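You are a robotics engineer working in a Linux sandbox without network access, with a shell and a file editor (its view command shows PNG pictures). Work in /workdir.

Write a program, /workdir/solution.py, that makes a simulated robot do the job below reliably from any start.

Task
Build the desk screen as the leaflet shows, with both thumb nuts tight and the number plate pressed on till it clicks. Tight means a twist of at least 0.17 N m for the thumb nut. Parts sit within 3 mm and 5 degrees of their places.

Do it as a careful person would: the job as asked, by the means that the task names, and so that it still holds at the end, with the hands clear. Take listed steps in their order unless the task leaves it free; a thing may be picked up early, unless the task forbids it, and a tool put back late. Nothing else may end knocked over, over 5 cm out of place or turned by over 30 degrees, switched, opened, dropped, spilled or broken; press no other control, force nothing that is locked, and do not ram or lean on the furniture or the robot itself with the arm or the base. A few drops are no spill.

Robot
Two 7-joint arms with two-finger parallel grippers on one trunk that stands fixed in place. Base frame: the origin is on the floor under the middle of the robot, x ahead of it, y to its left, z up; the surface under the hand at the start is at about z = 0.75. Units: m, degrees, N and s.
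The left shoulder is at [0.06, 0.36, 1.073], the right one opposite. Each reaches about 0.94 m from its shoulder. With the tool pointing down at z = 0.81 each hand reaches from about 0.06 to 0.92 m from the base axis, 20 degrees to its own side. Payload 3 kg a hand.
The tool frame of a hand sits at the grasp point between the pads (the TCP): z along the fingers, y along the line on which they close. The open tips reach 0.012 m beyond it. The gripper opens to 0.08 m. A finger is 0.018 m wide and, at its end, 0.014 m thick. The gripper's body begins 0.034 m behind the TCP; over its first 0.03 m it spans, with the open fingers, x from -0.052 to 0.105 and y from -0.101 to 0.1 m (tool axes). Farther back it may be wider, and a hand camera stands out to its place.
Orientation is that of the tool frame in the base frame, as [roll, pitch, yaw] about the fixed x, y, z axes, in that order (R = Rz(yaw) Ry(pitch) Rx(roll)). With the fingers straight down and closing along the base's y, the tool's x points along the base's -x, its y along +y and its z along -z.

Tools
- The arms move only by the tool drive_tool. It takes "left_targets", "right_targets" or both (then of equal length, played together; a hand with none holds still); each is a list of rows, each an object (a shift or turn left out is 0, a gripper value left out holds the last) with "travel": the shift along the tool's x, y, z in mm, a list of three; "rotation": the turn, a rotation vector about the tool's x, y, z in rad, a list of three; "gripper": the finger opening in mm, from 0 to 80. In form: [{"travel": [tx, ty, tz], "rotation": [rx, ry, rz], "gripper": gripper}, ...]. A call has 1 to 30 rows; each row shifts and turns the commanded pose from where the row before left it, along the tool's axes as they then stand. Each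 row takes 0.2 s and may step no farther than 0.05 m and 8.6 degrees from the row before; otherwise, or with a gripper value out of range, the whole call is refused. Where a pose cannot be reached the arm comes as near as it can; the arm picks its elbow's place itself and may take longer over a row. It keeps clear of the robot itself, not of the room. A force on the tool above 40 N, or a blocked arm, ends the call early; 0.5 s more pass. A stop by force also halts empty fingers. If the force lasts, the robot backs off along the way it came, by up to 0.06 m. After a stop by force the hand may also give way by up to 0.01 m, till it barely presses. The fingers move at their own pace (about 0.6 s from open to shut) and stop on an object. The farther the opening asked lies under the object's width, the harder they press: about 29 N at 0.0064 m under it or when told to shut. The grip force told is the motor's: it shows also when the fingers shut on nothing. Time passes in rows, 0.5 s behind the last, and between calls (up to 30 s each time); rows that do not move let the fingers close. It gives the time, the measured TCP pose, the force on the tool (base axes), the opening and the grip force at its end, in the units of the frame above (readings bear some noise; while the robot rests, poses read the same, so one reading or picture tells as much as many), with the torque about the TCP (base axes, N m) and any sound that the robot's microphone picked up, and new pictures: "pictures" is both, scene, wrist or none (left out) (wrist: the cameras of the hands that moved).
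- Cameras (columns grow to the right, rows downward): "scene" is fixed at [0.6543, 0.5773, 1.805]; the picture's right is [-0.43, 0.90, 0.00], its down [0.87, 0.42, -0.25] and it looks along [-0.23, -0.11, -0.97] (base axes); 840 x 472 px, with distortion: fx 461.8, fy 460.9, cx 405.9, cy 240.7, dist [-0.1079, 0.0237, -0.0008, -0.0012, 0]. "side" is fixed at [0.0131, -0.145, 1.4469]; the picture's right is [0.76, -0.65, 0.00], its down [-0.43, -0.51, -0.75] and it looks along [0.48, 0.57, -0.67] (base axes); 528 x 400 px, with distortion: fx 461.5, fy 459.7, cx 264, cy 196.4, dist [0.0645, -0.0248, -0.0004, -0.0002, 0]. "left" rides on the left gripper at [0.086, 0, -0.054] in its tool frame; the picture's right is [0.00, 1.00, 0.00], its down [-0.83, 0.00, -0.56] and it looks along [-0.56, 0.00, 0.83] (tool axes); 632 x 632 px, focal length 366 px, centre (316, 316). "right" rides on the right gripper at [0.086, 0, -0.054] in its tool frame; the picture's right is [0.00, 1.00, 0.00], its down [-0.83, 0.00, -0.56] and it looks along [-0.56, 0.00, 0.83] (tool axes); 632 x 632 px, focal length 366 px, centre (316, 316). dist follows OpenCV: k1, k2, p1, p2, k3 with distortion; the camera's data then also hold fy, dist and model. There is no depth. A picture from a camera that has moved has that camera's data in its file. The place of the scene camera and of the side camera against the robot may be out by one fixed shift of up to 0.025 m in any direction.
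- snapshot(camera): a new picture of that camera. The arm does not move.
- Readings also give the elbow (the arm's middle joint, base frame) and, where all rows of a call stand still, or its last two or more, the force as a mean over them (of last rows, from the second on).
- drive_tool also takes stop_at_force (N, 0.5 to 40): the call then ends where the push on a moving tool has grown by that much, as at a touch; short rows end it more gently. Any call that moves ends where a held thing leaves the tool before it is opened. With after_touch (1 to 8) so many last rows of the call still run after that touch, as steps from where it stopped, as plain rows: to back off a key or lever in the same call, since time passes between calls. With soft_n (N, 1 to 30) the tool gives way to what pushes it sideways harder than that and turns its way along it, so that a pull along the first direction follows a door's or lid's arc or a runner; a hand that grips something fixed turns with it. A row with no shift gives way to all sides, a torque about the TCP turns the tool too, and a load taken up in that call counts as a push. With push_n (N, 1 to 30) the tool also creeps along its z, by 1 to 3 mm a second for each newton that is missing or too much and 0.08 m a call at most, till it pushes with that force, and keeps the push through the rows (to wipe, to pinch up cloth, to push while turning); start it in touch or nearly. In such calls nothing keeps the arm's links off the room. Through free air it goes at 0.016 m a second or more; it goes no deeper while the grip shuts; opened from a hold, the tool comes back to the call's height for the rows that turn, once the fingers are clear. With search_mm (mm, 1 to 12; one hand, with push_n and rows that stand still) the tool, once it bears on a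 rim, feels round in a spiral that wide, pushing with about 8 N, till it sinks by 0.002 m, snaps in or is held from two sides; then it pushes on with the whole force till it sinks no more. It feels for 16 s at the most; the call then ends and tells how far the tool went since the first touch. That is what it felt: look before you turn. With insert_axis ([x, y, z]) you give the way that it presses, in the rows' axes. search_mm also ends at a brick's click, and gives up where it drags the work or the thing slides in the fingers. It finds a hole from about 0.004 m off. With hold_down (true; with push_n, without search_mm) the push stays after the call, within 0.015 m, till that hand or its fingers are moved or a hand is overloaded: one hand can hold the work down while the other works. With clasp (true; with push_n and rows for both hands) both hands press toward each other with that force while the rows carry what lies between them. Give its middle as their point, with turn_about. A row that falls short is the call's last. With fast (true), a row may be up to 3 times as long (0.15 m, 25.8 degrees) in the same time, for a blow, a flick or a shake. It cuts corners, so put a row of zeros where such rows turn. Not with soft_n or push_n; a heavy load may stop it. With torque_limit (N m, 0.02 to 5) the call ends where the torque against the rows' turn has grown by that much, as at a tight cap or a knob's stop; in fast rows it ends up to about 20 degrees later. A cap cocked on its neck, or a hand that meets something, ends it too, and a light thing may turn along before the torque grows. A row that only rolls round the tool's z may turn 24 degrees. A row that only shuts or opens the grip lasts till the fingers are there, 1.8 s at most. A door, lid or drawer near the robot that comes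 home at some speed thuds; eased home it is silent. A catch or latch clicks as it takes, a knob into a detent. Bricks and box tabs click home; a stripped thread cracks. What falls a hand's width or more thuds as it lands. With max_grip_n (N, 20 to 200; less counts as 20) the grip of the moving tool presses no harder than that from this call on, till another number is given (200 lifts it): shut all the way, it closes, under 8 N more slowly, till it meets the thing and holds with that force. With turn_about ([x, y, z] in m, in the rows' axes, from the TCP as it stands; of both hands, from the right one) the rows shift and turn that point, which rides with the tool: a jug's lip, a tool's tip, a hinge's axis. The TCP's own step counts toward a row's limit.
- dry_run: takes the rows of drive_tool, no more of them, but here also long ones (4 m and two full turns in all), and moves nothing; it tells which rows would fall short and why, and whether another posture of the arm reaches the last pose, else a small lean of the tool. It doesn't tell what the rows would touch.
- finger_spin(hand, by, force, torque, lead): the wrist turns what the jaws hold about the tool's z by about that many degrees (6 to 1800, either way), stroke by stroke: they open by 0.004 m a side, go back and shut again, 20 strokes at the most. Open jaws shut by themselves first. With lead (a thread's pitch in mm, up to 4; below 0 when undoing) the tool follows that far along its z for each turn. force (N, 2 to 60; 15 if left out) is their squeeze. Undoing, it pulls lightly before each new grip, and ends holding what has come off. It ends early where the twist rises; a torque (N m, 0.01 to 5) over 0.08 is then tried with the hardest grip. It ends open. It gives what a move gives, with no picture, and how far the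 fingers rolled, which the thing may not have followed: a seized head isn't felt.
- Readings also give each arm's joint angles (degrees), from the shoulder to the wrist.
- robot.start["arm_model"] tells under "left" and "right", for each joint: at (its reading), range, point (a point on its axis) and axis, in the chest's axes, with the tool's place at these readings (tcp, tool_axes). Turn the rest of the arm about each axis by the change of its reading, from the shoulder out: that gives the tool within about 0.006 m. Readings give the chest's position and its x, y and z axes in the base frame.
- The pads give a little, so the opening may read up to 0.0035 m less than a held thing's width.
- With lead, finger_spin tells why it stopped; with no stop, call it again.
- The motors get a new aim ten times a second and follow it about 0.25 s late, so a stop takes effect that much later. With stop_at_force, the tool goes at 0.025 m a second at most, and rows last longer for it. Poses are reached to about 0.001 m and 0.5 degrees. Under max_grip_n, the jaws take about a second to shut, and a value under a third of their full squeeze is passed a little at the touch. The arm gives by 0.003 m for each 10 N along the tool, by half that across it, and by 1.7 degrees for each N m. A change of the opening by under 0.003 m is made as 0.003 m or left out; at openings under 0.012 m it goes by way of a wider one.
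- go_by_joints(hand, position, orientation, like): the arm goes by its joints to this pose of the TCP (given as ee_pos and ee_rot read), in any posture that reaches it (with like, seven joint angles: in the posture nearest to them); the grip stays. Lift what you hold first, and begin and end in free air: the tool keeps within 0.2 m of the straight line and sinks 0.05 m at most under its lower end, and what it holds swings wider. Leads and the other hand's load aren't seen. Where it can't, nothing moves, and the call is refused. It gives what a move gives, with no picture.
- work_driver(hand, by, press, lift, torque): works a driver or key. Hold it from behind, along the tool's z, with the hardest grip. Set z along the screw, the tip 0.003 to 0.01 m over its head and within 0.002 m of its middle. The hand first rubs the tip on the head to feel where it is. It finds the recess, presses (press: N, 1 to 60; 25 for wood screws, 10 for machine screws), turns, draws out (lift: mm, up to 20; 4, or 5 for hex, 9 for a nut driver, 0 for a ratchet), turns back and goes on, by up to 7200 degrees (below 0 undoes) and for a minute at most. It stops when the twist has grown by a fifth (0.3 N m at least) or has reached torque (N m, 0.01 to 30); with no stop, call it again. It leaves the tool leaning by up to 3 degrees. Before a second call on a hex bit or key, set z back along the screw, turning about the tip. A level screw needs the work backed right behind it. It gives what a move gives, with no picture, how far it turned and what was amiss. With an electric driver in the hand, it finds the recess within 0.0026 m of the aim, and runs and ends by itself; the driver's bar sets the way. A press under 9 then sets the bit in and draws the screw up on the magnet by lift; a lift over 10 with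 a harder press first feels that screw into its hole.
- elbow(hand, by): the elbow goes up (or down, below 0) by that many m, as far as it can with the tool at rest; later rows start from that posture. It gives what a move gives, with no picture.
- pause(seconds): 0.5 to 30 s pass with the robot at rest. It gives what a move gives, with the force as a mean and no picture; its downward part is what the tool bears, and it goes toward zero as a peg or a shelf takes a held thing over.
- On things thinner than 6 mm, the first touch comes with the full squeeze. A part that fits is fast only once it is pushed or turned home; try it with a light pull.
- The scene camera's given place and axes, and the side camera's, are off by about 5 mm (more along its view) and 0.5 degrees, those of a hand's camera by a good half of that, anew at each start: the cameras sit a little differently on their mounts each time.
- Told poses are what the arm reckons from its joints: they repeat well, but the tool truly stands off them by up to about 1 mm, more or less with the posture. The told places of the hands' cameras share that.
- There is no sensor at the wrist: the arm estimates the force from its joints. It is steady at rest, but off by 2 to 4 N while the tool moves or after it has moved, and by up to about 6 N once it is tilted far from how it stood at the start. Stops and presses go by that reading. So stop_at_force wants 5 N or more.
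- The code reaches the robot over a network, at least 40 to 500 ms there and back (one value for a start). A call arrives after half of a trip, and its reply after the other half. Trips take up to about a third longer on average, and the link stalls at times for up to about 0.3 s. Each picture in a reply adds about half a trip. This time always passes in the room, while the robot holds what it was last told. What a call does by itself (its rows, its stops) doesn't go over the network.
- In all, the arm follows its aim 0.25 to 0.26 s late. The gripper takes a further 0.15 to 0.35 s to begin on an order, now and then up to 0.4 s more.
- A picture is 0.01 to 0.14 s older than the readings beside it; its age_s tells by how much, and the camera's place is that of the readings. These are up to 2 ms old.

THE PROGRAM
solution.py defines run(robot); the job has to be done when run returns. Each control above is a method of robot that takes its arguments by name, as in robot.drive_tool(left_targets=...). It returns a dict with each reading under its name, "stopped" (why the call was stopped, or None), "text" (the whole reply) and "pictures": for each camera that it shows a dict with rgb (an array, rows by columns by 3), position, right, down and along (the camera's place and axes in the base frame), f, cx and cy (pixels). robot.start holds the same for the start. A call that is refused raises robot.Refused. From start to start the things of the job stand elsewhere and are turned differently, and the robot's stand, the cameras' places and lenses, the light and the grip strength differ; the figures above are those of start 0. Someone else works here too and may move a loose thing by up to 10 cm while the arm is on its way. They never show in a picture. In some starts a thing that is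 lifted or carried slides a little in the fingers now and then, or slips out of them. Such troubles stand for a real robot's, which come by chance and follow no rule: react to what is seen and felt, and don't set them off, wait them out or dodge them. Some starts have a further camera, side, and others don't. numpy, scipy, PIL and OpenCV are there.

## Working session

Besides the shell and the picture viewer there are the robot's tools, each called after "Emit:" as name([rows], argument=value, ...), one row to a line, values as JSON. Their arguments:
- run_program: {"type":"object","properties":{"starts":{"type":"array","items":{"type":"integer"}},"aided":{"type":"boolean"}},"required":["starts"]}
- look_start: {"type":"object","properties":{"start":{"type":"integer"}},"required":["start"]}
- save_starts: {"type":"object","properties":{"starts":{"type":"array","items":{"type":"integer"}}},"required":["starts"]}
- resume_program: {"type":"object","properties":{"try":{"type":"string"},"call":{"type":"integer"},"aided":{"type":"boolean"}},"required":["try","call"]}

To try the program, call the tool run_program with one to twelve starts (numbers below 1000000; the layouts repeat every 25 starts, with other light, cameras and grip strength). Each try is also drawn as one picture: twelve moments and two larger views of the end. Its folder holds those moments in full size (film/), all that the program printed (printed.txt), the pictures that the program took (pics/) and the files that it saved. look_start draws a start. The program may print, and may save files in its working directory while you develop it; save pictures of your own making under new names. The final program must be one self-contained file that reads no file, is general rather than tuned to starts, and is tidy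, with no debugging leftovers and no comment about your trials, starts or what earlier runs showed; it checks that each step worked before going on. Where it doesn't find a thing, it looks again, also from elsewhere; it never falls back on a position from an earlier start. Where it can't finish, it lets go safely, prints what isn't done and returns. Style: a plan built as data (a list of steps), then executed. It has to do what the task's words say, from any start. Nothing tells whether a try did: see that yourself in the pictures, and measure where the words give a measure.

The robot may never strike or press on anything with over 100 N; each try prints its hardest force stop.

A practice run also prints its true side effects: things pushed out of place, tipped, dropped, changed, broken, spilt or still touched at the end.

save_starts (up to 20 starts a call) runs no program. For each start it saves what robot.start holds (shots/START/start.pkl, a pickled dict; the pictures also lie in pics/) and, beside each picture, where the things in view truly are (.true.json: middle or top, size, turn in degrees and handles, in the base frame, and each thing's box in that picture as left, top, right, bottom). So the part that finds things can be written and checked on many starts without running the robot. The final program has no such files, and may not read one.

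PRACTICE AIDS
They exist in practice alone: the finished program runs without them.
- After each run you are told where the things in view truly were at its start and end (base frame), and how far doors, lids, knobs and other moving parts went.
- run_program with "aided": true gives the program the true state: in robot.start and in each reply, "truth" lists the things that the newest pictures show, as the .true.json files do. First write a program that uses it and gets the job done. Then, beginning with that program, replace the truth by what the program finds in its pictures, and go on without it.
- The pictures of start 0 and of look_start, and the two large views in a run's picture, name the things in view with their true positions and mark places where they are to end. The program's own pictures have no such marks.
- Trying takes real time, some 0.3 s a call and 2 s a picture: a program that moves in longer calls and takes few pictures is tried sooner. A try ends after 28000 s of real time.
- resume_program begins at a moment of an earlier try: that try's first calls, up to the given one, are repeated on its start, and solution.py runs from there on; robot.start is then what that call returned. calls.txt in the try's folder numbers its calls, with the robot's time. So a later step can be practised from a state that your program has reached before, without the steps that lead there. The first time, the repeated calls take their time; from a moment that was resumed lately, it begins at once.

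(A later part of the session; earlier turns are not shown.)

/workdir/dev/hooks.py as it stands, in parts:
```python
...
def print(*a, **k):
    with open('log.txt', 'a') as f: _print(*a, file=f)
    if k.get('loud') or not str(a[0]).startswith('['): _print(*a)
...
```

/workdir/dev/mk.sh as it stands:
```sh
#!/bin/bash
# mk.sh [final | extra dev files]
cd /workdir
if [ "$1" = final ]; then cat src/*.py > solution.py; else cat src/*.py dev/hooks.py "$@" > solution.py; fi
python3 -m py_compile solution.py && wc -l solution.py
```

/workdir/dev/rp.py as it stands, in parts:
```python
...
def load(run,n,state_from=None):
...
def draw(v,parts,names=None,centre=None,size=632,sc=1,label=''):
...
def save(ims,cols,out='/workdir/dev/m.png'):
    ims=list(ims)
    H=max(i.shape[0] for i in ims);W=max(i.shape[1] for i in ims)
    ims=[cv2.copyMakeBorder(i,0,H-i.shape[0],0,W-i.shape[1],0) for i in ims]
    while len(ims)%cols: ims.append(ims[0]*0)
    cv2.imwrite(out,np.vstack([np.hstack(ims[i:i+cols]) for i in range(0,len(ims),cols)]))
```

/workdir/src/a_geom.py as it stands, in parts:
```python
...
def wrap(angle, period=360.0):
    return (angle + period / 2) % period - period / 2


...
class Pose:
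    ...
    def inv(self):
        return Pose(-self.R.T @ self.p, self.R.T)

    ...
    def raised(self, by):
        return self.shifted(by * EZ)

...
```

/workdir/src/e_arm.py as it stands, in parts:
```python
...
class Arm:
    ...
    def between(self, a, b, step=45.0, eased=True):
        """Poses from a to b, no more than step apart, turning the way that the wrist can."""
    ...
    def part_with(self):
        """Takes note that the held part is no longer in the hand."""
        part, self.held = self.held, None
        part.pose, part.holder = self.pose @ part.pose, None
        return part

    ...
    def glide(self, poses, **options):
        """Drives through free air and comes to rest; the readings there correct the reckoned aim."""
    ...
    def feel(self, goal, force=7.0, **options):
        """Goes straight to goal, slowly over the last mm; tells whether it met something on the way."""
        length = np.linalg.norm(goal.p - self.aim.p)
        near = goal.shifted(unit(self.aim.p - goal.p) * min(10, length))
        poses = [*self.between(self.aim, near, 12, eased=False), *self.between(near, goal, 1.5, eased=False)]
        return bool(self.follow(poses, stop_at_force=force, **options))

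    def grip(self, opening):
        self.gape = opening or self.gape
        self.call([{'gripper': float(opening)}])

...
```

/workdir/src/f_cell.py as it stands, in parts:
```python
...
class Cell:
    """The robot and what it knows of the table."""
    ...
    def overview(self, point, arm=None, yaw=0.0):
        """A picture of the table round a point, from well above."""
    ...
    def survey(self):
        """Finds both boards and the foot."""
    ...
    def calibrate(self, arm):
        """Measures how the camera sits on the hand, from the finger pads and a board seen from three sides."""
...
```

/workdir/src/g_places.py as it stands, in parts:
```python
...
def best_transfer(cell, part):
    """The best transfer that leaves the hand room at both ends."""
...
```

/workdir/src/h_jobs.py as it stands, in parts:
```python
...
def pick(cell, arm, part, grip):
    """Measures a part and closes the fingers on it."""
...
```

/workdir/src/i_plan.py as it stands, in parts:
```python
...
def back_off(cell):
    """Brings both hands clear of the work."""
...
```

Emit:
run_program(starts=[101,102,104,105,106,107,110,111,113,119,122,123])

```text
start 101: the program ran to its end; ended at 1049 s after 243 calls; force stops 0; side effects: none; picture: runs/029_start101/film.png
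truly, at the start (base frame, m): screen foot middle [0.476, 0.405, 0.769], turned -12.0 degrees; grooved post middle [0.515, 0.248, 0.862], turned -95.0 degrees; grooved post middle [0.594, 0.241, 0.862], turned -5.0 degrees; pin board middle [0.461, 0.825, 0.804], turned -10.0 degrees; joining rail middle [0.443, 0.721, 0.782], turned -10.0 degrees; frosted pane middle [0.452, 0.77, 0.787], turned -10.0 degrees; top rail middle [0.476, 0.151, 0.777], turned -5.0 degrees; thumb nut middle [0.46, 0.199, 0.779], turned -95.0 degrees; thumb nut middle [0.55, 0.192, 0.78], turned -95.0 degrees; number plate middle [0.4, 0.257, 0.792], turned -5.0 degrees; fittings board middle [0.481, 0.205, 0.761], turned -95.0 degrees
truly, at the end (base frame, m): screen foot middle [0.476, 0.419, 0.769], turned -18.0 degrees; grooved post middle [0.333, 0.464, 0.869], turned -19.0 degrees; grooved post middle [0.619, 0.373, 0.869], turned 161.0 degrees; pin board middle [0.476, 0.419, 0.838], turned -18.0 degrees; joining rail middle [0.476, 0.419, 0.893], turned -18.0 degrees; frosted pane middle [0.476, 0.419, 0.927], turned -18.0 degrees; top rail middle [0.477, 0.419, 0.963], turned -17.0 degrees; thumb nut middle [0.623, 0.372, 0.975], turned 75.0 degrees; thumb nut middle [0.329, 0.466, 0.975], turned 9.0 degrees; number plate middle [0.477, 0.419, 0.988], turned -18.0 degrees; panel stand middle [0.452, 0.775, 0.761], turned -100.0 degrees
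truly, parts that move: light switch rocker turns from -7 (shut) to 7 (open) degrees: 7 at the start, 7 to 7 on the way, 7 at the end
The desk screen is built.

start 102: the program ran to its end; ended at 1034 s after 236 calls; force stops 0; side effects: none; picture: runs/029_start102/film.png
truly, at the start (base frame, m): screen foot middle [0.513, 0.466, 0.769], turned -19.0 degrees; grooved post middle [0.57, 0.146, 0.862], turned -100.0 degrees; grooved post middle [0.649, 0.132, 0.862], turned -10.0 degrees; pin board middle [0.503, 0.8, 0.804], turned 13.0 degrees; joining rail middle [0.526, 0.697, 0.782], turned 13.0 degrees; frosted pane middle [0.515, 0.746, 0.787], turned 13.0 degrees; top rail middle [0.523, 0.053, 0.777], turned -10.0 degrees; thumb nut middle [0.512, 0.103, 0.779], turned -100.0 degrees; thumb nut middle [0.601, 0.087, 0.78], turned -100.0 degrees; number plate middle [0.457, 0.166, 0.792], turned -10.0 degrees; panel stand middle [0.514, 0.751, 0.761], turned -77.0 degrees
truly, at the end (base frame, m): screen foot middle [0.513, 0.466, 0.769], turned -19.0 degrees; grooved post middle [0.372, 0.514, 0.87], turned -20.0 degrees; grooved post middle [0.655, 0.418, 0.87], turned 160.0 degrees; pin board middle [0.513, 0.466, 0.838], turned -19.0 degrees; joining rail middle [0.513, 0.466, 0.893], turned -19.0 degrees; frosted pane middle [0.513, 0.466, 0.927], turned -19.0 degrees; top rail middle [0.513, 0.466, 0.963], turned -19.0 degrees; thumb nut middle [0.659, 0.417, 0.975], turned 79.0 degrees; thumb nut middle [0.368, 0.516, 0.975], turned -9.0 degrees; number plate middle [0.513, 0.467, 0.988], turned -19.0 degrees; panel stand middle [0.514, 0.751, 0.761], turned -78.0 degrees
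truly, parts that move: light switch rocker turns from -7 (shut) to 7 (open) degrees: 7 at the start, 7 to 7 on the way, 7 at the end
While trying to slide the pin board into the grooves: the pin board slid in the fingers
The desk screen is built.

start 104: the program ran to its end; ended at 424 s after 117 calls; force stops 0; side effects: none; picture: runs/029_start104/film.png
truly, at the start (base frame, m): screen foot middle [0.528, 0.347, 0.769], turned 3.0 degrees; grooved post middle [0.576, 0.128, 0.862], turned -111.0 degrees; grooved post middle [0.651, 0.099, 0.862], turned -21.0 degrees; pin board middle [0.534, 0.779, 0.804], turned -2.0 degrees; joining rail middle [0.531, 0.674, 0.782], turned -2.0 degrees; frosted pane middle [0.533, 0.724, 0.787], turned -2.0 degrees; top rail middle [0.512, 0.046, 0.777], turned -21.0 degrees; thumb nut middle [0.51, 0.097, 0.779], turned -111.0 degrees; thumb nut middle [0.594, 0.064, 0.78], turned -111.0 degrees; number plate middle [0.469, 0.17, 0.792], turned -21.0 degrees; fittings board middle [0.532, 0.097, 0.761], turned -111.0 degrees; light switch rocker middle [0.935, 0.1, 1.193], turned to 7.0 degrees (shut -7.0, open 7.0); panel stand middle [0.533, 0.729, 0.761], turned -92.0 degrees
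truly, at the end (base frame, m): screen foot middle [0.528, 0.347, 0.769], turned 3.0 degrees; grooved post middle [0.677, 0.355, 0.869], turned -177.0 degrees; grooved post middle [0.378, 0.338, 0.869], turned 3.0 degrees; pin board middle [0.527, 0.347, 0.838], turned 3.0 degrees; joining rail middle [0.53, 0.658, 0.778], turned -2.0 degrees; frosted pane middle [0.533, 0.724, 0.787], turned -2.0 degrees; top rail middle [0.512, 0.046, 0.777], turned -21.0 degrees; thumb nut middle [0.51, 0.097, 0.779], turned -111.0 degrees; thumb nut middle [0.594, 0.064, 0.78], turned -111.0 degrees; number plate middle [0.469, 0.17, 0.792], turned -21.0 degrees; panel stand middle [0.533, 0.729, 0.761], turned -92.0 degrees
truly, parts that move: light switch rocker turns from -7 (shut) to 7 (open) degrees: 7 at the start, 7 to 7 on the way, 7 at the end
While trying to slide the joining rail onto the pin board: the joining rail slipped out of the fingers
While trying to slide the joining rail onto the pin board: the joining rail is not to be seen
While trying to slide the joining rail onto the pin board: neither hand can get at the joining rail
While trying to slide the joining rail onto the pin board: the joining rail is not where it was
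While trying to slide the joining rail onto the pin board: the hand met something over the joining rail
While trying to slide the joining rail onto the pin board: the hand met something over the joining rail
Not done: slide the joining rail onto the pin board; slide the frosted pane into the joining rail; lay the top rail over the studs; screw the first thumb nut tight; screw the second thumb nut tight; press the number plate on till it clicks

start 105: the program ran to its end; ended at 1010 s after 234 calls; force stops 0; side effects: none; picture: runs/029_start105/film.png
truly, at the start (base frame, m): screen foot middle [0.563, 0.326, 0.769], turned 174.0 degrees; grooved post middle [0.481, 0.147, 0.862], turned -83.0 degrees; grooved post middle [0.56, 0.156, 0.862], turned 7.0 degrees; pin board middle [0.485, 0.653, 0.804], turned -22.0 degrees; joining rail middle [0.446, 0.556, 0.782], turned -22.0 degrees; frosted pane middle [0.465, 0.602, 0.787], turned -22.0 degrees; top rail middle [0.462, 0.044, 0.777], turned 7.0 degrees; thumb nut middle [0.437, 0.088, 0.779], turned -83.0 degrees; thumb nut middle [0.526, 0.099, 0.78], turned -83.0 degrees; number plate middle [0.366, 0.134, 0.792], turned 7.0 degrees; fittings board middle [0.456, 0.099, 0.761], turned -83.0 degrees; panel stand middle [0.466, 0.607, 0.761], turned -112.0 degrees
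truly, at the end (base frame, m): screen foot middle [0.563, 0.326, 0.769], turned 174.0 degrees; grooved post middle [0.413, 0.34, 0.87], turned -6.0 degrees; grooved post middle [0.712, 0.311, 0.87], turned 174.0 degrees; pin board middle [0.563, 0.325, 0.838], turned -6.0 degrees; joining rail middle [0.563, 0.325, 0.893], turned -6.0 degrees; frosted pane middle [0.562, 0.325, 0.927], turned -6.0 degrees; top rail middle [0.562, 0.325, 0.963], turned -5.0 degrees; thumb nut middle [0.717, 0.31, 0.976], turned 112.0 degrees; thumb nut middle [0.409, 0.34, 0.975], turned -24.0 degrees; number plate middle [0.562, 0.325, 0.988], turned -6.0 degrees; panel stand middle [0.466, 0.607, 0.761], turned -112.0 degrees
truly, parts that move: light switch rocker turns from -7 (shut) to 7 (open) degrees: 7 at the start, 7 to 7 on the way, 7 at the end
The desk screen is built.

start 106: the program ran to its end; ended at 1056 s after 234 calls; force stops 0; side effects: none; picture: runs/029_start106/film.png
truly, at the start (base frame, m): screen foot middle [0.554, 0.376, 0.769], turned -168.0 degrees; grooved post middle [0.529, 0.179, 0.862], turned -101.0 degrees; grooved post middle [0.607, 0.163, 0.862], turned -11.0 degrees; pin board middle [0.445, 0.729, 0.804], turned -1.0 degrees; joining rail middle [0.443, 0.624, 0.782], turned -1.0 degrees; frosted pane middle [0.444, 0.674, 0.787], turned -1.0 degrees; top rail middle [0.479, 0.087, 0.777], turned -11.0 degrees; thumb nut middle [0.469, 0.137, 0.779], turned -101.0 degrees; thumb nut middle [0.557, 0.119, 0.78], turned -101.0 degrees; number plate middle [0.416, 0.201, 0.792], turned -11.0 degrees; fittings board middle [0.49, 0.141, 0.761], turned -101.0 degrees; panel stand middle [0.444, 0.679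, 0.761], turned -91.0 degrees; light switch rocker middle [0.885, 0.15, 1.193], turned to 7.0 degrees (shut -7.0, open 7.0)
truly, at the end (base frame, m): screen foot middle [0.554, 0.376, 0.769], turned -168.0 degrees; grooved post middle [0.407, 0.346, 0.87], turned 11.0 degrees; grooved post middle [0.7, 0.406, 0.87], turned -169.0 degrees; pin board middle [0.554, 0.376, 0.838], turned 12.0 degrees; joining rail middle [0.554, 0.376, 0.893], turned 12.0 degrees; frosted pane middle [0.554, 0.376, 0.927], turned 12.0 degrees; top rail middle [0.553, 0.376, 0.963], turned 12.0 degrees; thumb nut middle [0.704, 0.407, 0.975], turned 84.0 degrees; thumb nut middle [0.403, 0.345, 0.975], turned -18.0 degrees; number plate middle [0.553, 0.376, 0.988], turned 12.0 degrees; panel stand middle [0.444, 0.679, 0.761], turned -91.0 degrees
truly, parts that move: light switch rocker turns from -7 (shut) to 7 (open) degrees: 7 at the start, 7 to 7 on the way, 7 at the end
While trying to slide the pin board into the grooves: the pin board is not to be seen in its place
The desk screen is built.

start 107: the program ran to its end; ended at 1159 s after 249 calls; force stops 0; side effects: none; picture: runs/029_start107/film.png
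truly, at the start (base frame, m): screen foot middle [0.516, 0.427, 0.769], turned 35.0 degrees; grooved post middle [0.537, 0.148, 0.862], turned -74.0 degrees; grooved post middle [0.614, 0.17, 0.862], turned 16.0 degrees; pin board middle [0.488, 0.797, 0.804], turned 24.0 degrees; joining rail middle [0.53, 0.701, 0.782], turned 24.0 degrees; frosted pane middle [0.51, 0.747, 0.787], turned 24.0 degrees; top rail middle [0.535, 0.044, 0.777], turned 16.0 degrees; thumb nut middle [0.503, 0.083, 0.779], turned -74.0 degrees; thumb nut middle [0.59, 0.108, 0.78], turned -74.0 degrees; number plate middle [0.426, 0.117, 0.792], turned 16.0 degrees; fittings board middle [0.52, 0.097, 0.761], turned -74.0 degrees; panel stand middle [0.508, 0.752, 0.761], turned -66.0 degrees
truly, at the end (base frame, m): screen foot middle [0.516, 0.427, 0.769], turned 35.0 degrees; grooved post middle [0.393, 0.341, 0.87], turned 34.0 degrees; grooved post middle [0.638, 0.514, 0.87], turned -146.0 degrees; pin board middle [0.516, 0.427, 0.838], turned 35.0 degrees; joining rail middle [0.516, 0.427, 0.893], turned 35.0 degrees; frosted pane middle [0.516, 0.427, 0.927], turned 35.0 degrees; top rail middle [0.516, 0.427, 0.963], turned 35.0 degrees; thumb nut middle [0.641, 0.516, 0.975], turned 109.0 degrees; thumb nut middle [0.39, 0.339, 0.975], turned -25.0 degrees; number plate middle [0.516, 0.427, 0.988], turned 35.0 degrees; panel stand middle [0.508, 0.752, 0.761], turned -66.0 degrees
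truly, parts that move: light switch rocker turns from -7 (shut) to 7 (open) degrees: 7 at the start, 7 to 7 on the way, 7 at the end
While trying to slide the frosted pane into the joining rail: the frosted pane slid in the fingers
The desk screen is built.

start 110: the program ran to its end; ended at 1045 s after 233 calls; force stops 0; side effects: none; picture: runs/029_start110/film.png
truly, at the start (base frame, m): screen foot middle [0.478, 0.067, 0.769], turned 24.0 degrees; grooved post middle [0.621, -0.15, 0.862], turned -91.0 degrees; grooved post middle [0.701, -0.151, 0.862], turned -1.0 degrees; pin board middle [0.438, 0.452, 0.804], turned 6.0 degrees; joining rail middle [0.448, 0.348, 0.782], turned 6.0 degrees; frosted pane middle [0.443, 0.397, 0.787], turned 6.0 degrees; top rail middle [0.59, -0.25, 0.777], turned -1.0 degrees; thumb nut middle [0.57, -0.202, 0.779], turned -91.0 degrees; thumb nut middle [0.66, -0.204, 0.78], turned -91.0 degrees; number plate middle [0.506, -0.149, 0.792], turned -1.0 degrees; fittings board middle [0.59, -0.195, 0.761], turned -91.0 degrees; panel stand middle [0.443, 0.402, 0.761], turned -84.0 degrees; screen leaflet middle [0.775, 0.38, 0.883], turned -90.0 degrees
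truly, at the end (base frame, m): screen foot middle [0.478, 0.067, 0.769], turned 24.0 degrees; grooved post middle [0.615, 0.128, 0.87], turned -157.0 degrees; grooved post middle [0.34, 0.007, 0.87], turned 23.0 degrees; pin board middle [0.478, 0.067, 0.838], turned 24.0 degrees; joining rail middle [0.478, 0.067, 0.893], turned 24.0 degrees; frosted pane middle [0.478, 0.067, 0.927], turned 24.0 degrees; top rail middle [0.477, 0.067, 0.963], turned 24.0 degrees; thumb nut middle [0.336, 0.005, 0.976], turned 148.0 degrees; thumb nut middle [0.619, 0.13, 0.975], turned -153.0 degrees; number plate middle [0.477, 0.067, 0.988], turned 24.0 degrees; panel stand middle [0.443, 0.402, 0.761], turned -84.0 degrees
truly, parts that move: light switch rocker turns from -7 (shut) to 7 (open) degrees: 7 at the start, 7 to 7 on the way, 7 at the end
The desk screen is built.

start 111: the program ran to its end; ended at 1066 s after 231 calls; force stops 0; side effects: none; picture: runs/029_start111/film.png
truly, at the start (base frame, m): screen foot middle [0.557, 0.087, 0.769], turned 156.0 degrees; grooved post middle [0.663, -0.161, 0.862], turned -110.0 degrees; grooved post middle [0.739, -0.189, 0.862], turned -20.0 degrees; pin board middle [0.554, 0.479, 0.804], turned -9.0 degrees; joining rail middle [0.537, 0.375, 0.782], turned -9.0 degrees; frosted pane middle [0.545, 0.425, 0.787], turned -9.0 degrees; top rail middle [0.601, -0.245, 0.777], turned -20.0 degrees; thumb nut middle [0.598, -0.194, 0.779], turned -110.0 degrees; thumb nut middle [0.683, -0.225, 0.78], turned -110.0 degrees; number plate middle [0.555, -0.122, 0.792], turned -20.0 degrees; fittings board middle [0.62, -0.193, 0.761], turned -110.0 degrees; light switch rocker middle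 [0.985, -0.2, 1.193], turned to 7.0 degrees (shut -7.0, open 7.0); panel stand middle [0.546, 0.429, 0.761], turned -99.0 degrees; screen leaflet middle [0.862, 0.381, 0.883], turned -87.0 degrees
truly, at the end (base frame, m): screen foot middle [0.557, 0.087, 0.769], turned 156.0 degrees; grooved post middle [0.693, 0.025, 0.87], turned 155.0 degrees; grooved post middle [0.42, 0.148, 0.87], turned -25.0 degrees; pin board middle [0.557, 0.087, 0.838], turned -24.0 degrees; joining rail middle [0.557, 0.087, 0.893], turned -24.0 degrees; frosted pane middle [0.557, 0.087, 0.927], turned -24.0 degrees; top rail middle [0.557, 0.086, 0.963], turned -24.0 degrees; thumb nut middle [0.416, 0.15, 0.975], turned 121.0 degrees; thumb nut middle [0.697, 0.024, 0.975], turned 148.0 degrees; number plate middle [0.557, 0.086, 0.988], turned -24.0 degrees; panel stand middle [0.546, 0.429, 0.761], turned -99.0 degrees
truly, parts that move: light switch rocker turns from -7 (shut) to 7 (open) degrees: 7 at the start, 7 to 7 on the way, 7 at the end
The desk screen is built.

start 113: the program ran to its end; ended at 1012 s after 231 calls; force stops 0; side effects: none; picture: runs/029_start113/film.png
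truly, at the start (base frame, m): screen foot middle [0.558, 0.399, 0.769], turned 4.0 degrees; grooved post middle [0.557, 0.197, 0.862], turned -96.0 degrees; grooved post middle [0.636, 0.188, 0.862], turned -6.0 degrees; pin board middle [0.478, 0.789, 0.804], turned 7.0 degrees; joining rail middle [0.491, 0.685, 0.782], turned 7.0 degrees; frosted pane middle [0.485, 0.735, 0.787], turned 7.0 degrees; top rail middle [0.516, 0.1, 0.777], turned -6.0 degrees; thumb nut middle [0.501, 0.149, 0.779], turned -96.0 degrees; thumb nut middle [0.591, 0.14, 0.78], turned -96.0 degrees; number plate middle [0.442, 0.209, 0.792], turned -6.0 degrees; fittings board middle [0.522, 0.155, 0.761], turned -96.0 degrees; panel stand middle [0.484, 0.74, 0.761], turned -83.0 degrees
truly, at the end (base frame, m): screen foot middle [0.558, 0.399, 0.769], turned 4.0 degrees; grooved post middle [0.408, 0.388, 0.87], turned 3.0 degrees; grooved post middle [0.707, 0.409, 0.87], turned -177.0 degrees; pin board middle [0.558, 0.399, 0.838], turned 4.0 degrees; joining rail middle [0.558, 0.399, 0.893], turned 4.0 degrees; frosted pane middle [0.558, 0.399, 0.927], turned 4.0 degrees; top rail middle [0.558, 0.398, 0.963], turned 4.0 degrees; thumb nut middle [0.711, 0.409, 0.975], turned 98.0 degrees; thumb nut middle [0.404, 0.387, 0.975], turned -9.0 degrees; number plate middle [0.558, 0.398, 0.988], turned 4.0 degrees; panel stand middle [0.484, 0.74, 0.761], turned -83.0 degrees
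truly, parts that move: light switch rocker turns from -7 (shut) to 7 (open) degrees: 7 at the start, 7 to 7 on the way, 7 at the end
The desk screen is built.

start 119: the program ran to its end; ended at 1120 s after 248 calls; force stops 0; side effects: none; picture: runs/029_start119/film.png
truly, at the start (base frame, m): screen foot middle [0.467, 0.441, 0.769], turned 178.0 degrees; grooved post middle [0.584, 0.185, 0.862], turned -86.0 degrees; grooved post middle [0.663, 0.191, 0.862], turned 4.0 degrees; pin board middle [0.484, 0.815, 0.804], turned 1.0 degrees; joining rail middle [0.486, 0.711, 0.782], turned 1.0 degrees; frosted pane middle [0.485, 0.76, 0.787], turned 1.0 degrees; top rail middle [0.561, 0.083, 0.777], turned 4.0 degrees; thumb nut middle [0.538, 0.129, 0.779], turned -86.0 degrees; thumb nut middle [0.627, 0.135, 0.78], turned -86.0 degrees; number plate middle [0.469, 0.177, 0.792], turned 4.0 degrees; fittings board middle [0.557, 0.138, 0.761], turned -86.0 degrees; panel stand middle [0.485, 0.765, 0.761], turned -89.0 degrees; light switch rocker middle [0.885, 0.15, 1.193], turned to 7.0 degrees (shut -7.0, open 7.0); screen leaflet middle [0.775, 0.73, 0.883], turned -90.0 degrees
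truly, at the end (base frame, m): screen foot middle [0.497, 0.443, 0.769], turned 178.0 degrees; grooved post middle [0.348, 0.447, 0.869], turned -1.0 degrees; grooved post middle [0.647, 0.438, 0.869], turned 177.0 degrees; pin board middle [0.497, 0.443, 0.838], turned -2.0 degrees; joining rail middle [0.497, 0.443, 0.893], turned -2.0 degrees; frosted pane middle [0.497, 0.443, 0.927], turned -2.0 degrees; top rail middle [0.497, 0.442, 0.963], turned -1.0 degrees; thumb nut middle [0.651, 0.438, 0.975], turned 100.0 degrees; thumb nut middle [0.344, 0.447, 0.975], turned 9.0 degrees; number plate middle [0.497, 0.442, 0.988], turned -2.0 degrees; panel stand middle [0.485, 0.766, 0.761], turned -89.0 degrees
truly, parts that move: light switch rocker turns from -7 (shut) to 7 (open) degrees: 7 at the start, 7 to 7 on the way, 7 at the end
The desk screen is built.

start 122: the program ran to its end; ended at 1077 s after 237 calls; force stops 0; side effects: none; picture: runs/029_start122/film.png
truly, at the start (base frame, m): screen foot middle [0.464, 0.438, 0.769], turned -27.0 degrees; grooved post middle [0.592, 0.23, 0.862], turned -77.0 degrees; grooved post middle [0.669, 0.249, 0.862], turned 13.0 degrees; pin board middle [0.497, 0.76, 0.804], turned -10.0 degrees; joining rail middle [0.479, 0.657, 0.782], turned -10.0 degrees; frosted pane middle [0.487, 0.706, 0.787], turned -10.0 degrees; top rail middle [0.586, 0.126, 0.777], turned 13.0 degrees; thumb nut middle [0.555, 0.167, 0.779], turned -77.0 degrees; thumb nut middle [0.643, 0.188, 0.78], turned -77.0 degrees; number plate middle [0.48, 0.203, 0.792], turned 13.0 degrees; fittings board middle [0.573, 0.179, 0.761], turned -77.0 degrees; panel stand middle [0.488, 0.711, 0.761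], turned -100.0 degrees
truly, at the end (base frame, m): screen foot middle [0.493, 0.437, 0.769], turned -3.0 degrees; grooved post middle [0.343, 0.446, 0.869], turned -4.0 degrees; grooved post middle [0.643, 0.429, 0.869], turned 176.0 degrees; pin board middle [0.493, 0.437, 0.838], turned -3.0 degrees; joining rail middle [0.493, 0.437, 0.893], turned -3.0 degrees; frosted pane middle [0.493, 0.437, 0.927], turned -3.0 degrees; top rail middle [0.493, 0.437, 0.963], turned -3.0 degrees; thumb nut middle [0.647, 0.429, 0.975], turned 100.0 degrees; thumb nut middle [0.339, 0.446, 0.975], turned 2.0 degrees; number plate middle [0.493, 0.437, 0.988], turned -4.0 degrees; panel stand middle [0.488, 0.711, 0.761], turned -100.0 degrees
truly, parts that move: light switch rocker turns from -7 (shut) to 7 (open) degrees: 7 at the start, 7 to 7 on the way, 7 at the end
While trying to slide the pin board into the grooves: the pin board slid in the fingers
The desk screen is built.

start 123: the program ran to its end; ended at 1078 s after 256 calls; force stops 0; side effects: none; picture: runs/029_start123/film.png
truly, at the start (base frame, m): screen foot middle [0.507, -0.009, 0.769], turned 6.0 degrees; grooved post middle [0.635, -0.182, 0.862], turned -80.0 degrees; grooved post middle [0.714, -0.167, 0.862], turned 10.0 degrees; pin board middle [0.498, 0.448, 0.804], turned 11.0 degrees; joining rail middle [0.518, 0.345, 0.782], turned 11.0 degrees; frosted pane middle [0.508, 0.394, 0.787], turned 11.0 degrees; top rail middle [0.623, -0.285, 0.777], turned 10.0 degrees; thumb nut middle [0.595, -0.243, 0.779], turned -80.0 degrees; thumb nut middle [0.684, -0.227, 0.78], turned -80.0 degrees; number plate middle [0.522, -0.202, 0.792], turned 10.0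 degrees; fittings board middle [0.614, -0.231, 0.761], turned -80.0 degrees; panel stand middle [0.507, 0.398, 0.761], turned -79.0 degrees; screen leaflet middle [0.812, 0.327, 0.883], turned -88.0 degrees; light switch rocker middle [0.935, -0.25, 1.193], turned to 7.0 degrees (shut -7.0, open 7.0)
truly, at the end (base frame, m): screen foot middle [0.507, -0.009, 0.769], turned 6.0 degrees; grooved post middle [0.656, 0.008, 0.869], turned -175.0 degrees; grooved post middle [0.358, -0.026, 0.869], turned 5.0 degrees; pin board middle [0.507, -0.009, 0.838], turned 7.0 degrees; joining rail middle [0.507, -0.009, 0.893], turned 7.0 degrees; frosted pane middle [0.507, -0.009, 0.927], turned 6.0 degrees; top rail middle [0.507, -0.008, 0.963], turned 6.0 degrees; thumb nut middle [0.66, 0.008, 0.975], turned 179.0 degrees; thumb nut middle [0.354, -0.026, 0.975], turned 118.0 degrees; number plate middle [0.507, -0.008, 0.988], turned 6.0 degrees; panel stand middle [0.507, 0.398, 0.761], turned -79.0 degrees
truly, parts that move: light switch rocker turns from -7 (shut) to 7 (open) degrees: 7 at the start, 7 to 7 on the way, 7 at the end
The desk screen is built.
```

```bash
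cd /workdir && cp -r src dev/src_v6 && f=runs/029_start104/log.txt; n=$(grep -n "TROUBLE" $f | head -1 | cut -d: -f1); sed -n "$((n-14)),\$p" $f | grep -v -E "HELD|q0\.[0-4]" | cut -c1-190 | head -60
```

```text
[ 259.7 #80] locate joining rail  [34] q0.93 moved [ 0.15  0.22  0.23  0.   -0.   -0.05] [531.04 673.83 771.83] y-1.84 t0.00
[ 261.8 #81] settle [ 0.42 -0.01 -0.9 ]
[ 264.8 #82] feel False miss [ 0.72  0.29 -0.6   0.    0.   -0.11] F [1.  0.1 0.5] T [-0.14, -0.08, -0.12] q [ 10  42 -42 119  48  37 -67]
[ 266.4 #83] grip 0 13.0 32.3 [ 0.8 -0.2  0.8]
[ 269.0 #84] feel False miss [ 0.12  0.29  0.3   0.    0.   -0.11] F [ 0.7  1.1 -0.5] T [-0.03, -0.11, -0.31] q [ 12  39 -45 120  45  39 -65]
[ 269.0 #84] slid_by joining rail -0.4
[ 272.0 #86] TEXT stopped in row 4 (left hand): the held thing left the tool; the commanded pose is now the measured one ('l', array([531.2, 674. , 900. ]), array([ 1.3,  0.9, -0.7]))
[ 272.0 #86] TROUBLE Trouble the joining rail slipped out of the fingers
While trying to slide the joining rail onto the pin board: the joining rail slipped out of the fingers
[ 273.0 #87] grip 27.0 27.0 0.1 [ 0.2  0.8 -0.4]
[ 278.2 #88] weigh panel stand 36 q0.86 [532.76 728.63 749.64] y-1.89 t0.01
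[ 278.2 #88] locate joining rail  [36] q0.55 moved [ 2.82  3.21 -0.16  0.    0.    1.28] [523.57 720.98 771.84] y-3.53 t0.00
[ 278.2 #88] locate joining rail  [36] q0.58 moved [-1.36 -1.31  0.4   0.   -0.    0.24] [557.08 724.77 772.4 ] y-1.83 t0.00
[ 283.8 #89] weigh panel stand 37 q0.91 [532.79 728.69 749.46] y-1.83 t0.00
[ 283.8 #89] locate joining rail  [37] q0.50 moved [ 4.36  1.56 -0.76 -0.    0.    0.32] [534.9  767.42 771.24] y-1.75 t0.00
[ 291.0 #90] weigh panel stand 38 q0.75 [532.39 728.57 749.57] y-1.84 t0.02
[ 291.0 #90] locate joining rail  [38] q0.58 moved [ 0.3  -2.3   0.17  0.   -0.    0.17] [524.71 771.71 772.17] y-1.89 t0.00
[ 291.0 #90] locate joining rail  [38] q0.59 moved [ 4.49  1.69 -0.06  0.    0.    0.68] [525.04 725.55 771.94] y-1.39 t0.00
[ 291.0 #90] locate joining rail  [38] q0.53 moved [-0.47 -0.38  0.15  0.   -0.   -0.23] [540.   771.66 772.15] y-2.30 t0.00
[ 291.0 #90] TROUBLE Trouble the joining rail is not to be seen
While trying to slide the joining rail onto the pin board: the joining rail is not to be seen
[ 297.3 #91] weigh panel stand 39 q0.84 [532.13 728.61 749.33] y-1.90 t0.00
[ 297.3 #91] locate joining rail  [39] q0.61 moved [-2.01  0.5  -0.13 -0.    0.    0.24] [514.5  768.59 771.87] y-1.83 t0.00
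[ 297.3 #91] locate joining rail  [39] q0.63 moved [ 3.42  1.09 -0.03  0.   -0.    0.74] [523.95 724.99 771.97] y-1.32 t0.00
[ 297.3 #91] TROUBLE Trouble neither hand can get at the joining rail
While trying to slide the joining rail onto the pin board: neither hand can get at the joining rail
[ 302.4 #92] weigh panel stand 40 q0.89 [532.87 728.44 749.59] y-1.91 t0.01
[ 302.4 #92] locate joining rail  [40] q0.61 moved [ 2.28 -0.44 -0.77  0.    0.    0.22] [534.76 772.07 771.23] y-1.85 t0.00
[ 302.4 #92] TRANSFER joining rail left 45 place [  0.    0.  132.5] grip [ 0.  0. 15.] 0
[ 311.7 #93] locate first post  [41] q0.88 moved [-0.2   0.41  0.28  0.13  0.08 -0.38] [677.43 354.69 762.62] y-177.23 t0.18
[ 316.4 #94] locate second post  [42] q0.77 moved [ 0.15  0.33 -0.19  0.1  -0.    0.59] [377.71 339.26 761.23] y3.78 t0.20
[ 323.2 #95] TROUBLE Trouble the joining rail is not where it was
While trying to slide the joining rail onto the pin board: the joining rail is not where it was
[ 335.1 #97] weigh panel stand 44 q0.91 [532.82 728.65 749.87] y-1.81 t0.00
[ 335.1 #97] TRANSFER joining rail left 45 place [  0.    0.  132.5] grip [ 0.  0. 15.] 0
[ 342.7 #98] locate first post  [45] q0.86 moved [-0.41 -0.38 -0.06 -0.11  0.06  0.31] [677.83 355.1  762.56] y-176.92 t0.14
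[ 347.4 #99] locate second post  [46] q0.80 moved [-0.12 -0.64  0.33 -0.2   0.04  0.82] [377.64 338.61 761.56] y4.61 t0.14
[ 363.5 #103] settle [-0.06  0.1   0.44]
[ 365.9 #104] TEXT stopped in row 6 (left hand): the force on the tool changed by as much as was asked; the commanded pose now lies on the row's line, as far along as the tool got
[ 365.9 #104] feel True miss [-0.26 -0.1  10.64 -0.1   0.   -0.08] F [0.6 1.1 1.2] T [-0.19, -0.2, -0.02] q [  84  -62 -115  117  -72   57    8]
[ 365.9 #104] TROUBLE Trouble the hand met something over the joining rail
While trying to slide the joining rail onto the pin board: the hand met something over the joining rail
[ 369.1 #105] feel False miss [-0.1 -0.1 -0.4  0.1 -0.   0. ] F [ 0.7  1.1 -0.5] T [-0.27, 0.12, -0.25] q [  81  -59 -110  118  -68   60    6]
[ 377.9 #107] weigh panel stand 49 q0.91 [532.89 728.75 749.67] y-1.83 t0.00
[ 377.9 #107] TRANSFER joining rail left 45 place [  0.    0.  132.5] grip [ 0.  0. 15.] 0
[ 389.5 #109] locate first post  [50] q0.81 moved [ 0.68  0.29  0.3  -0.   -0.15  0.3 ] [677.16 354.77 762.85] y-176.62 t0.07
[ 394.0 #110] locate second post  [51] q0.76 moved [-0.25 -0.89  1.1  -0.11 -0.03 -1.31] [377.46 337.7  762.66] y3.29 t0.18
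[ 412.1 #114] settle [-0.17 -0.01  0.26]
[ 414.8 #115] TEXT stopped in row 7 (left hand): the force on the tool changed by as much as was asked; the commanded pose now lies on the row's line, as far along as the tool got
[ 414.8 #115] feel True miss [-0.07  0.19 10.26 -0.2   0.11  0.11] F [ 1.5  0.4 -0.1] T [-0.4, -0.01, -0.36] q [  77  -82 -103  115  -88   75    9]
[ 414.8 #115] TROUBLE Trouble the hand met something over the joining rail
While trying to slide the joining rail onto the pin board: the hand met something over the joining rail
[ 414.8 #115] STEP slide the joining rail onto the pin board False 5
[ 418.0 #116] feel False miss [ 0.   0.1 -0.5  0.   0.   0. ] F [ 0.5 -0.4 -0.5] T [-0.08, -0.29, 0.07] q [ 76 -79 -99 116 -84  78   9]
Not done: slide the joining rail onto the pin board; slide the frosted pane into the joining rail; lay the top rail over the studs; screw the first thumb nut tight; screw the second thumb nu
```

```bash
cd /workdir/dev && cat > t8.py <<'E'
from rp import *
R='/workdir/runs/029_start104'
ims=[]
for n in (36,43):
    v,parts=load(R,n); ims.append(draw(v,parts,[],None,632,1,''))
save(ims,2)
E
python3 t8.py; grep -h -B1 "slipped out" ../runs/*/log.txt | grep -E "left the tool|TROUBLE" | cut -c1-200 | sed 's/the commanded pose is now the measured one//' ; grep -h "heard" ../runs/*/log.txt | grep -v snap | cut -c1-200 | head
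```

```text
[  71.1 #18] TEXT stopped in row 5 (left hand): the held thing left the tool;  ('l', array([576.2, 127.6, 965.8]), array([0.7, 0.2, 1.3]))
[  71.1 #18] TROUBLE Trouble the first post slipped out of the fingers
[ 348.6 #104] TEXT stopped in row 4 (left hand): the held thing left the tool;  ('l', array([549.7, 361.6, 809.9]), array([-0.1, -0.5, -0.9]))
[ 348.6 #104] TROUBLE Trouble the joining rail slipped out of the fingers
[  88.1 #23] TEXT stopped in row 5 (right hand): the held thing left the tool;  ('r', array([700.4, -41.2, 840. ]), array([-1.4, -0.5, -1.3]))
[  88.1 #23] TROUBLE Trouble the foot slipped out of the fingers
[ 327.9 #90] TEXT stopped in row 2 (right hand): the held thing left the tool;  ('r', array([ 791.4, -168.7,  976.6]), array([-0.4,  0.4, -0.7]))
[ 327.9 #90] TROUBLE Trouble the first post slipped out of the fingers
[ 453.1 #146] TEXT heard: thud | stopped in row 7 (left hand): the held thing left the tool;  ('l', array([476.7, 150.6, 962. ]), array([ 0.1, -1.5,  0.6]))
[ 453.1 #146] TROUBLE Trouble the top rail slipped out of the fingers
[ 438.4 #129] TROUBLE Trouble the frosted pane slipped out of the fingers
[1205.7 #253] TEXT stopped in row 3 (left hand): the held thing left the tool;  ('l', array([ 535.5, -160.4,  837.9]), array([-0.6, -2.3, -1.8]))
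[1205.7 #253] TROUBLE Trouble the number plate slipped out of the fingers
[ 475.7 #141] TEXT stopped in row 5 (left hand): the held thing left the tool;  ('l', array([465.8, 102.6, 804. ]), array([ 0.5, -0.1, -0.4]))
[ 475.7 #141] TROUBLE Trouble the top rail slipped out of the fingers
[ 272.0 #86] TEXT stopped in row 4 (left hand): the held thing left the tool;  ('l', array([531.2, 674. , 900. ]), array([ 1.3,  0.9, -0.7]))
[ 272.0 #86] TROUBLE Trouble the joining rail slipped out of the fingers
push 20 None -1.3999999999999773 [-2.3  0.4 20.9] [('top', [0.5, 0.479, 0.963], 0), ('num', [0.5, 0.479, 0.988], 0)] 4.8999999999999995 ['stopped', 'text', 'clock', 'chest position', 'chest axes', 'he
[ 453.1 #146] TEXT heard: thud | stopped in row 7 (left hand): the held thing left the tool; the commanded pose is now the measured one ('l', array([476.7, 150.6, 962. ]), array([ 0.1, -1.5,  0.6]))
[ 566.5 #176] TEXT heard: thud | fingers rolled: 0.0 | strokes: 0 | stopped: the grip shut on nothing
```

View /workdir/dev/m.png

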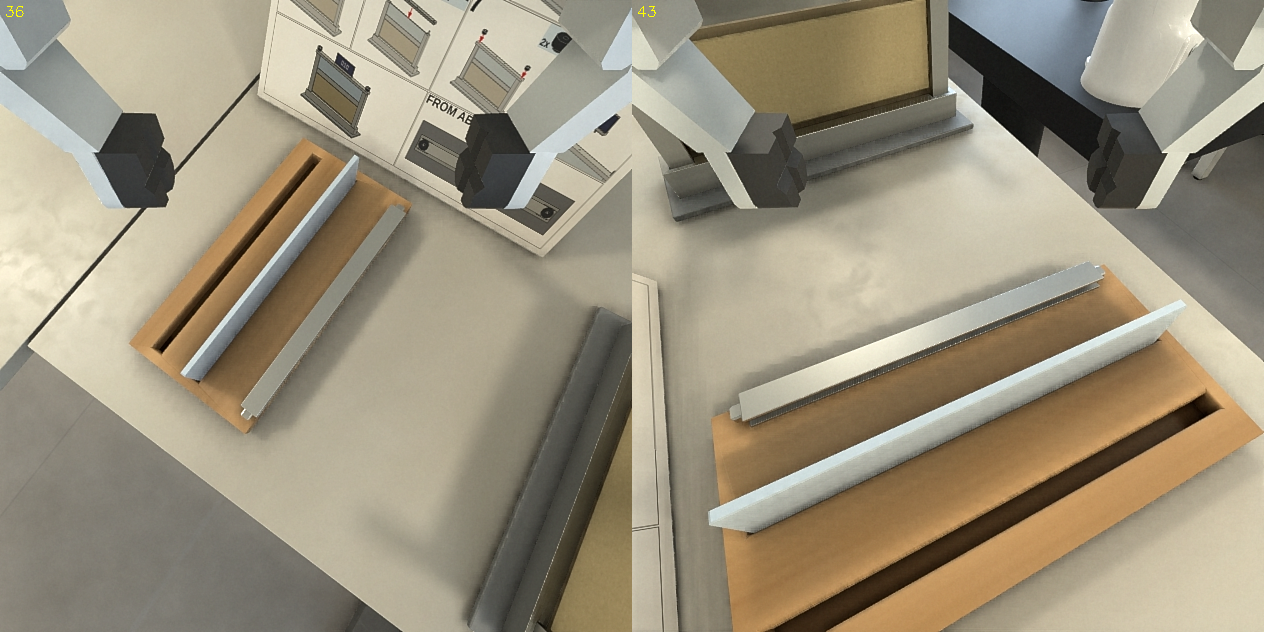

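```bash
cd /workdir && cat > dev/x6.py <<'E'


def run(robot):
    cell = Cell(robot)
    cell.survey()
    rng = np.random.default_rng(int(1e4 * abs(robot.start['left_ee_pos'][0])))
    for name in ('first thumb nut', 'number plate', 'top rail', 'joining rail', 'frosted pane', 'pin board', 'second post'):
        part = cell.parts[name]
        try:
            way = best_transfer(cell, part)
            arm = way.arm
            cell.calibrate(arm)
            pick(cell, arm, part, way.grip)
            h = int(rng.choice([45, 80, 120, 170]))
            arm.feel(arm.aim.raised(25), 15)
            arm.glide(arm.between(arm.aim, arm.aim.raised(h - 25)))
            home = part.origin
            arm.part_with()
            arm.grip(part.width + 14)
            part.pose = home
            arm.glide(arm.between(arm.aim, arm.aim.raised(60)))
            view = cell.overview(home.p)
            key = name.split()[-1]
            things = [o for o in cell.reading['truth'] if o['name'].endswith(name if key == 'rail' or key == 'board' else key)]
            if things:
                o = min(things, key=lambda o: np.linalg.norm(1000 * np.array(o['centre'][:2]) - home.p[:2]) - 500 * (o['tilt'] > 20))
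                print('DROP', name, h, 'v', view.id, np.round(home.inv(1000 * np.array(o['centre']))), 'yaw', round(wrap(o['yaw'] - home.yaw, 180)), 'tilt', o['tilt'])
            else:
                print('DROP', name, h, 'v', view.id, 'unseen')
        except Exception as e:
            print('skip', name, e)
            cell.retries = 0
            back_off(cell)
E
dev/mk.sh dev/x6.py
```

```text
1950 solution.py
```

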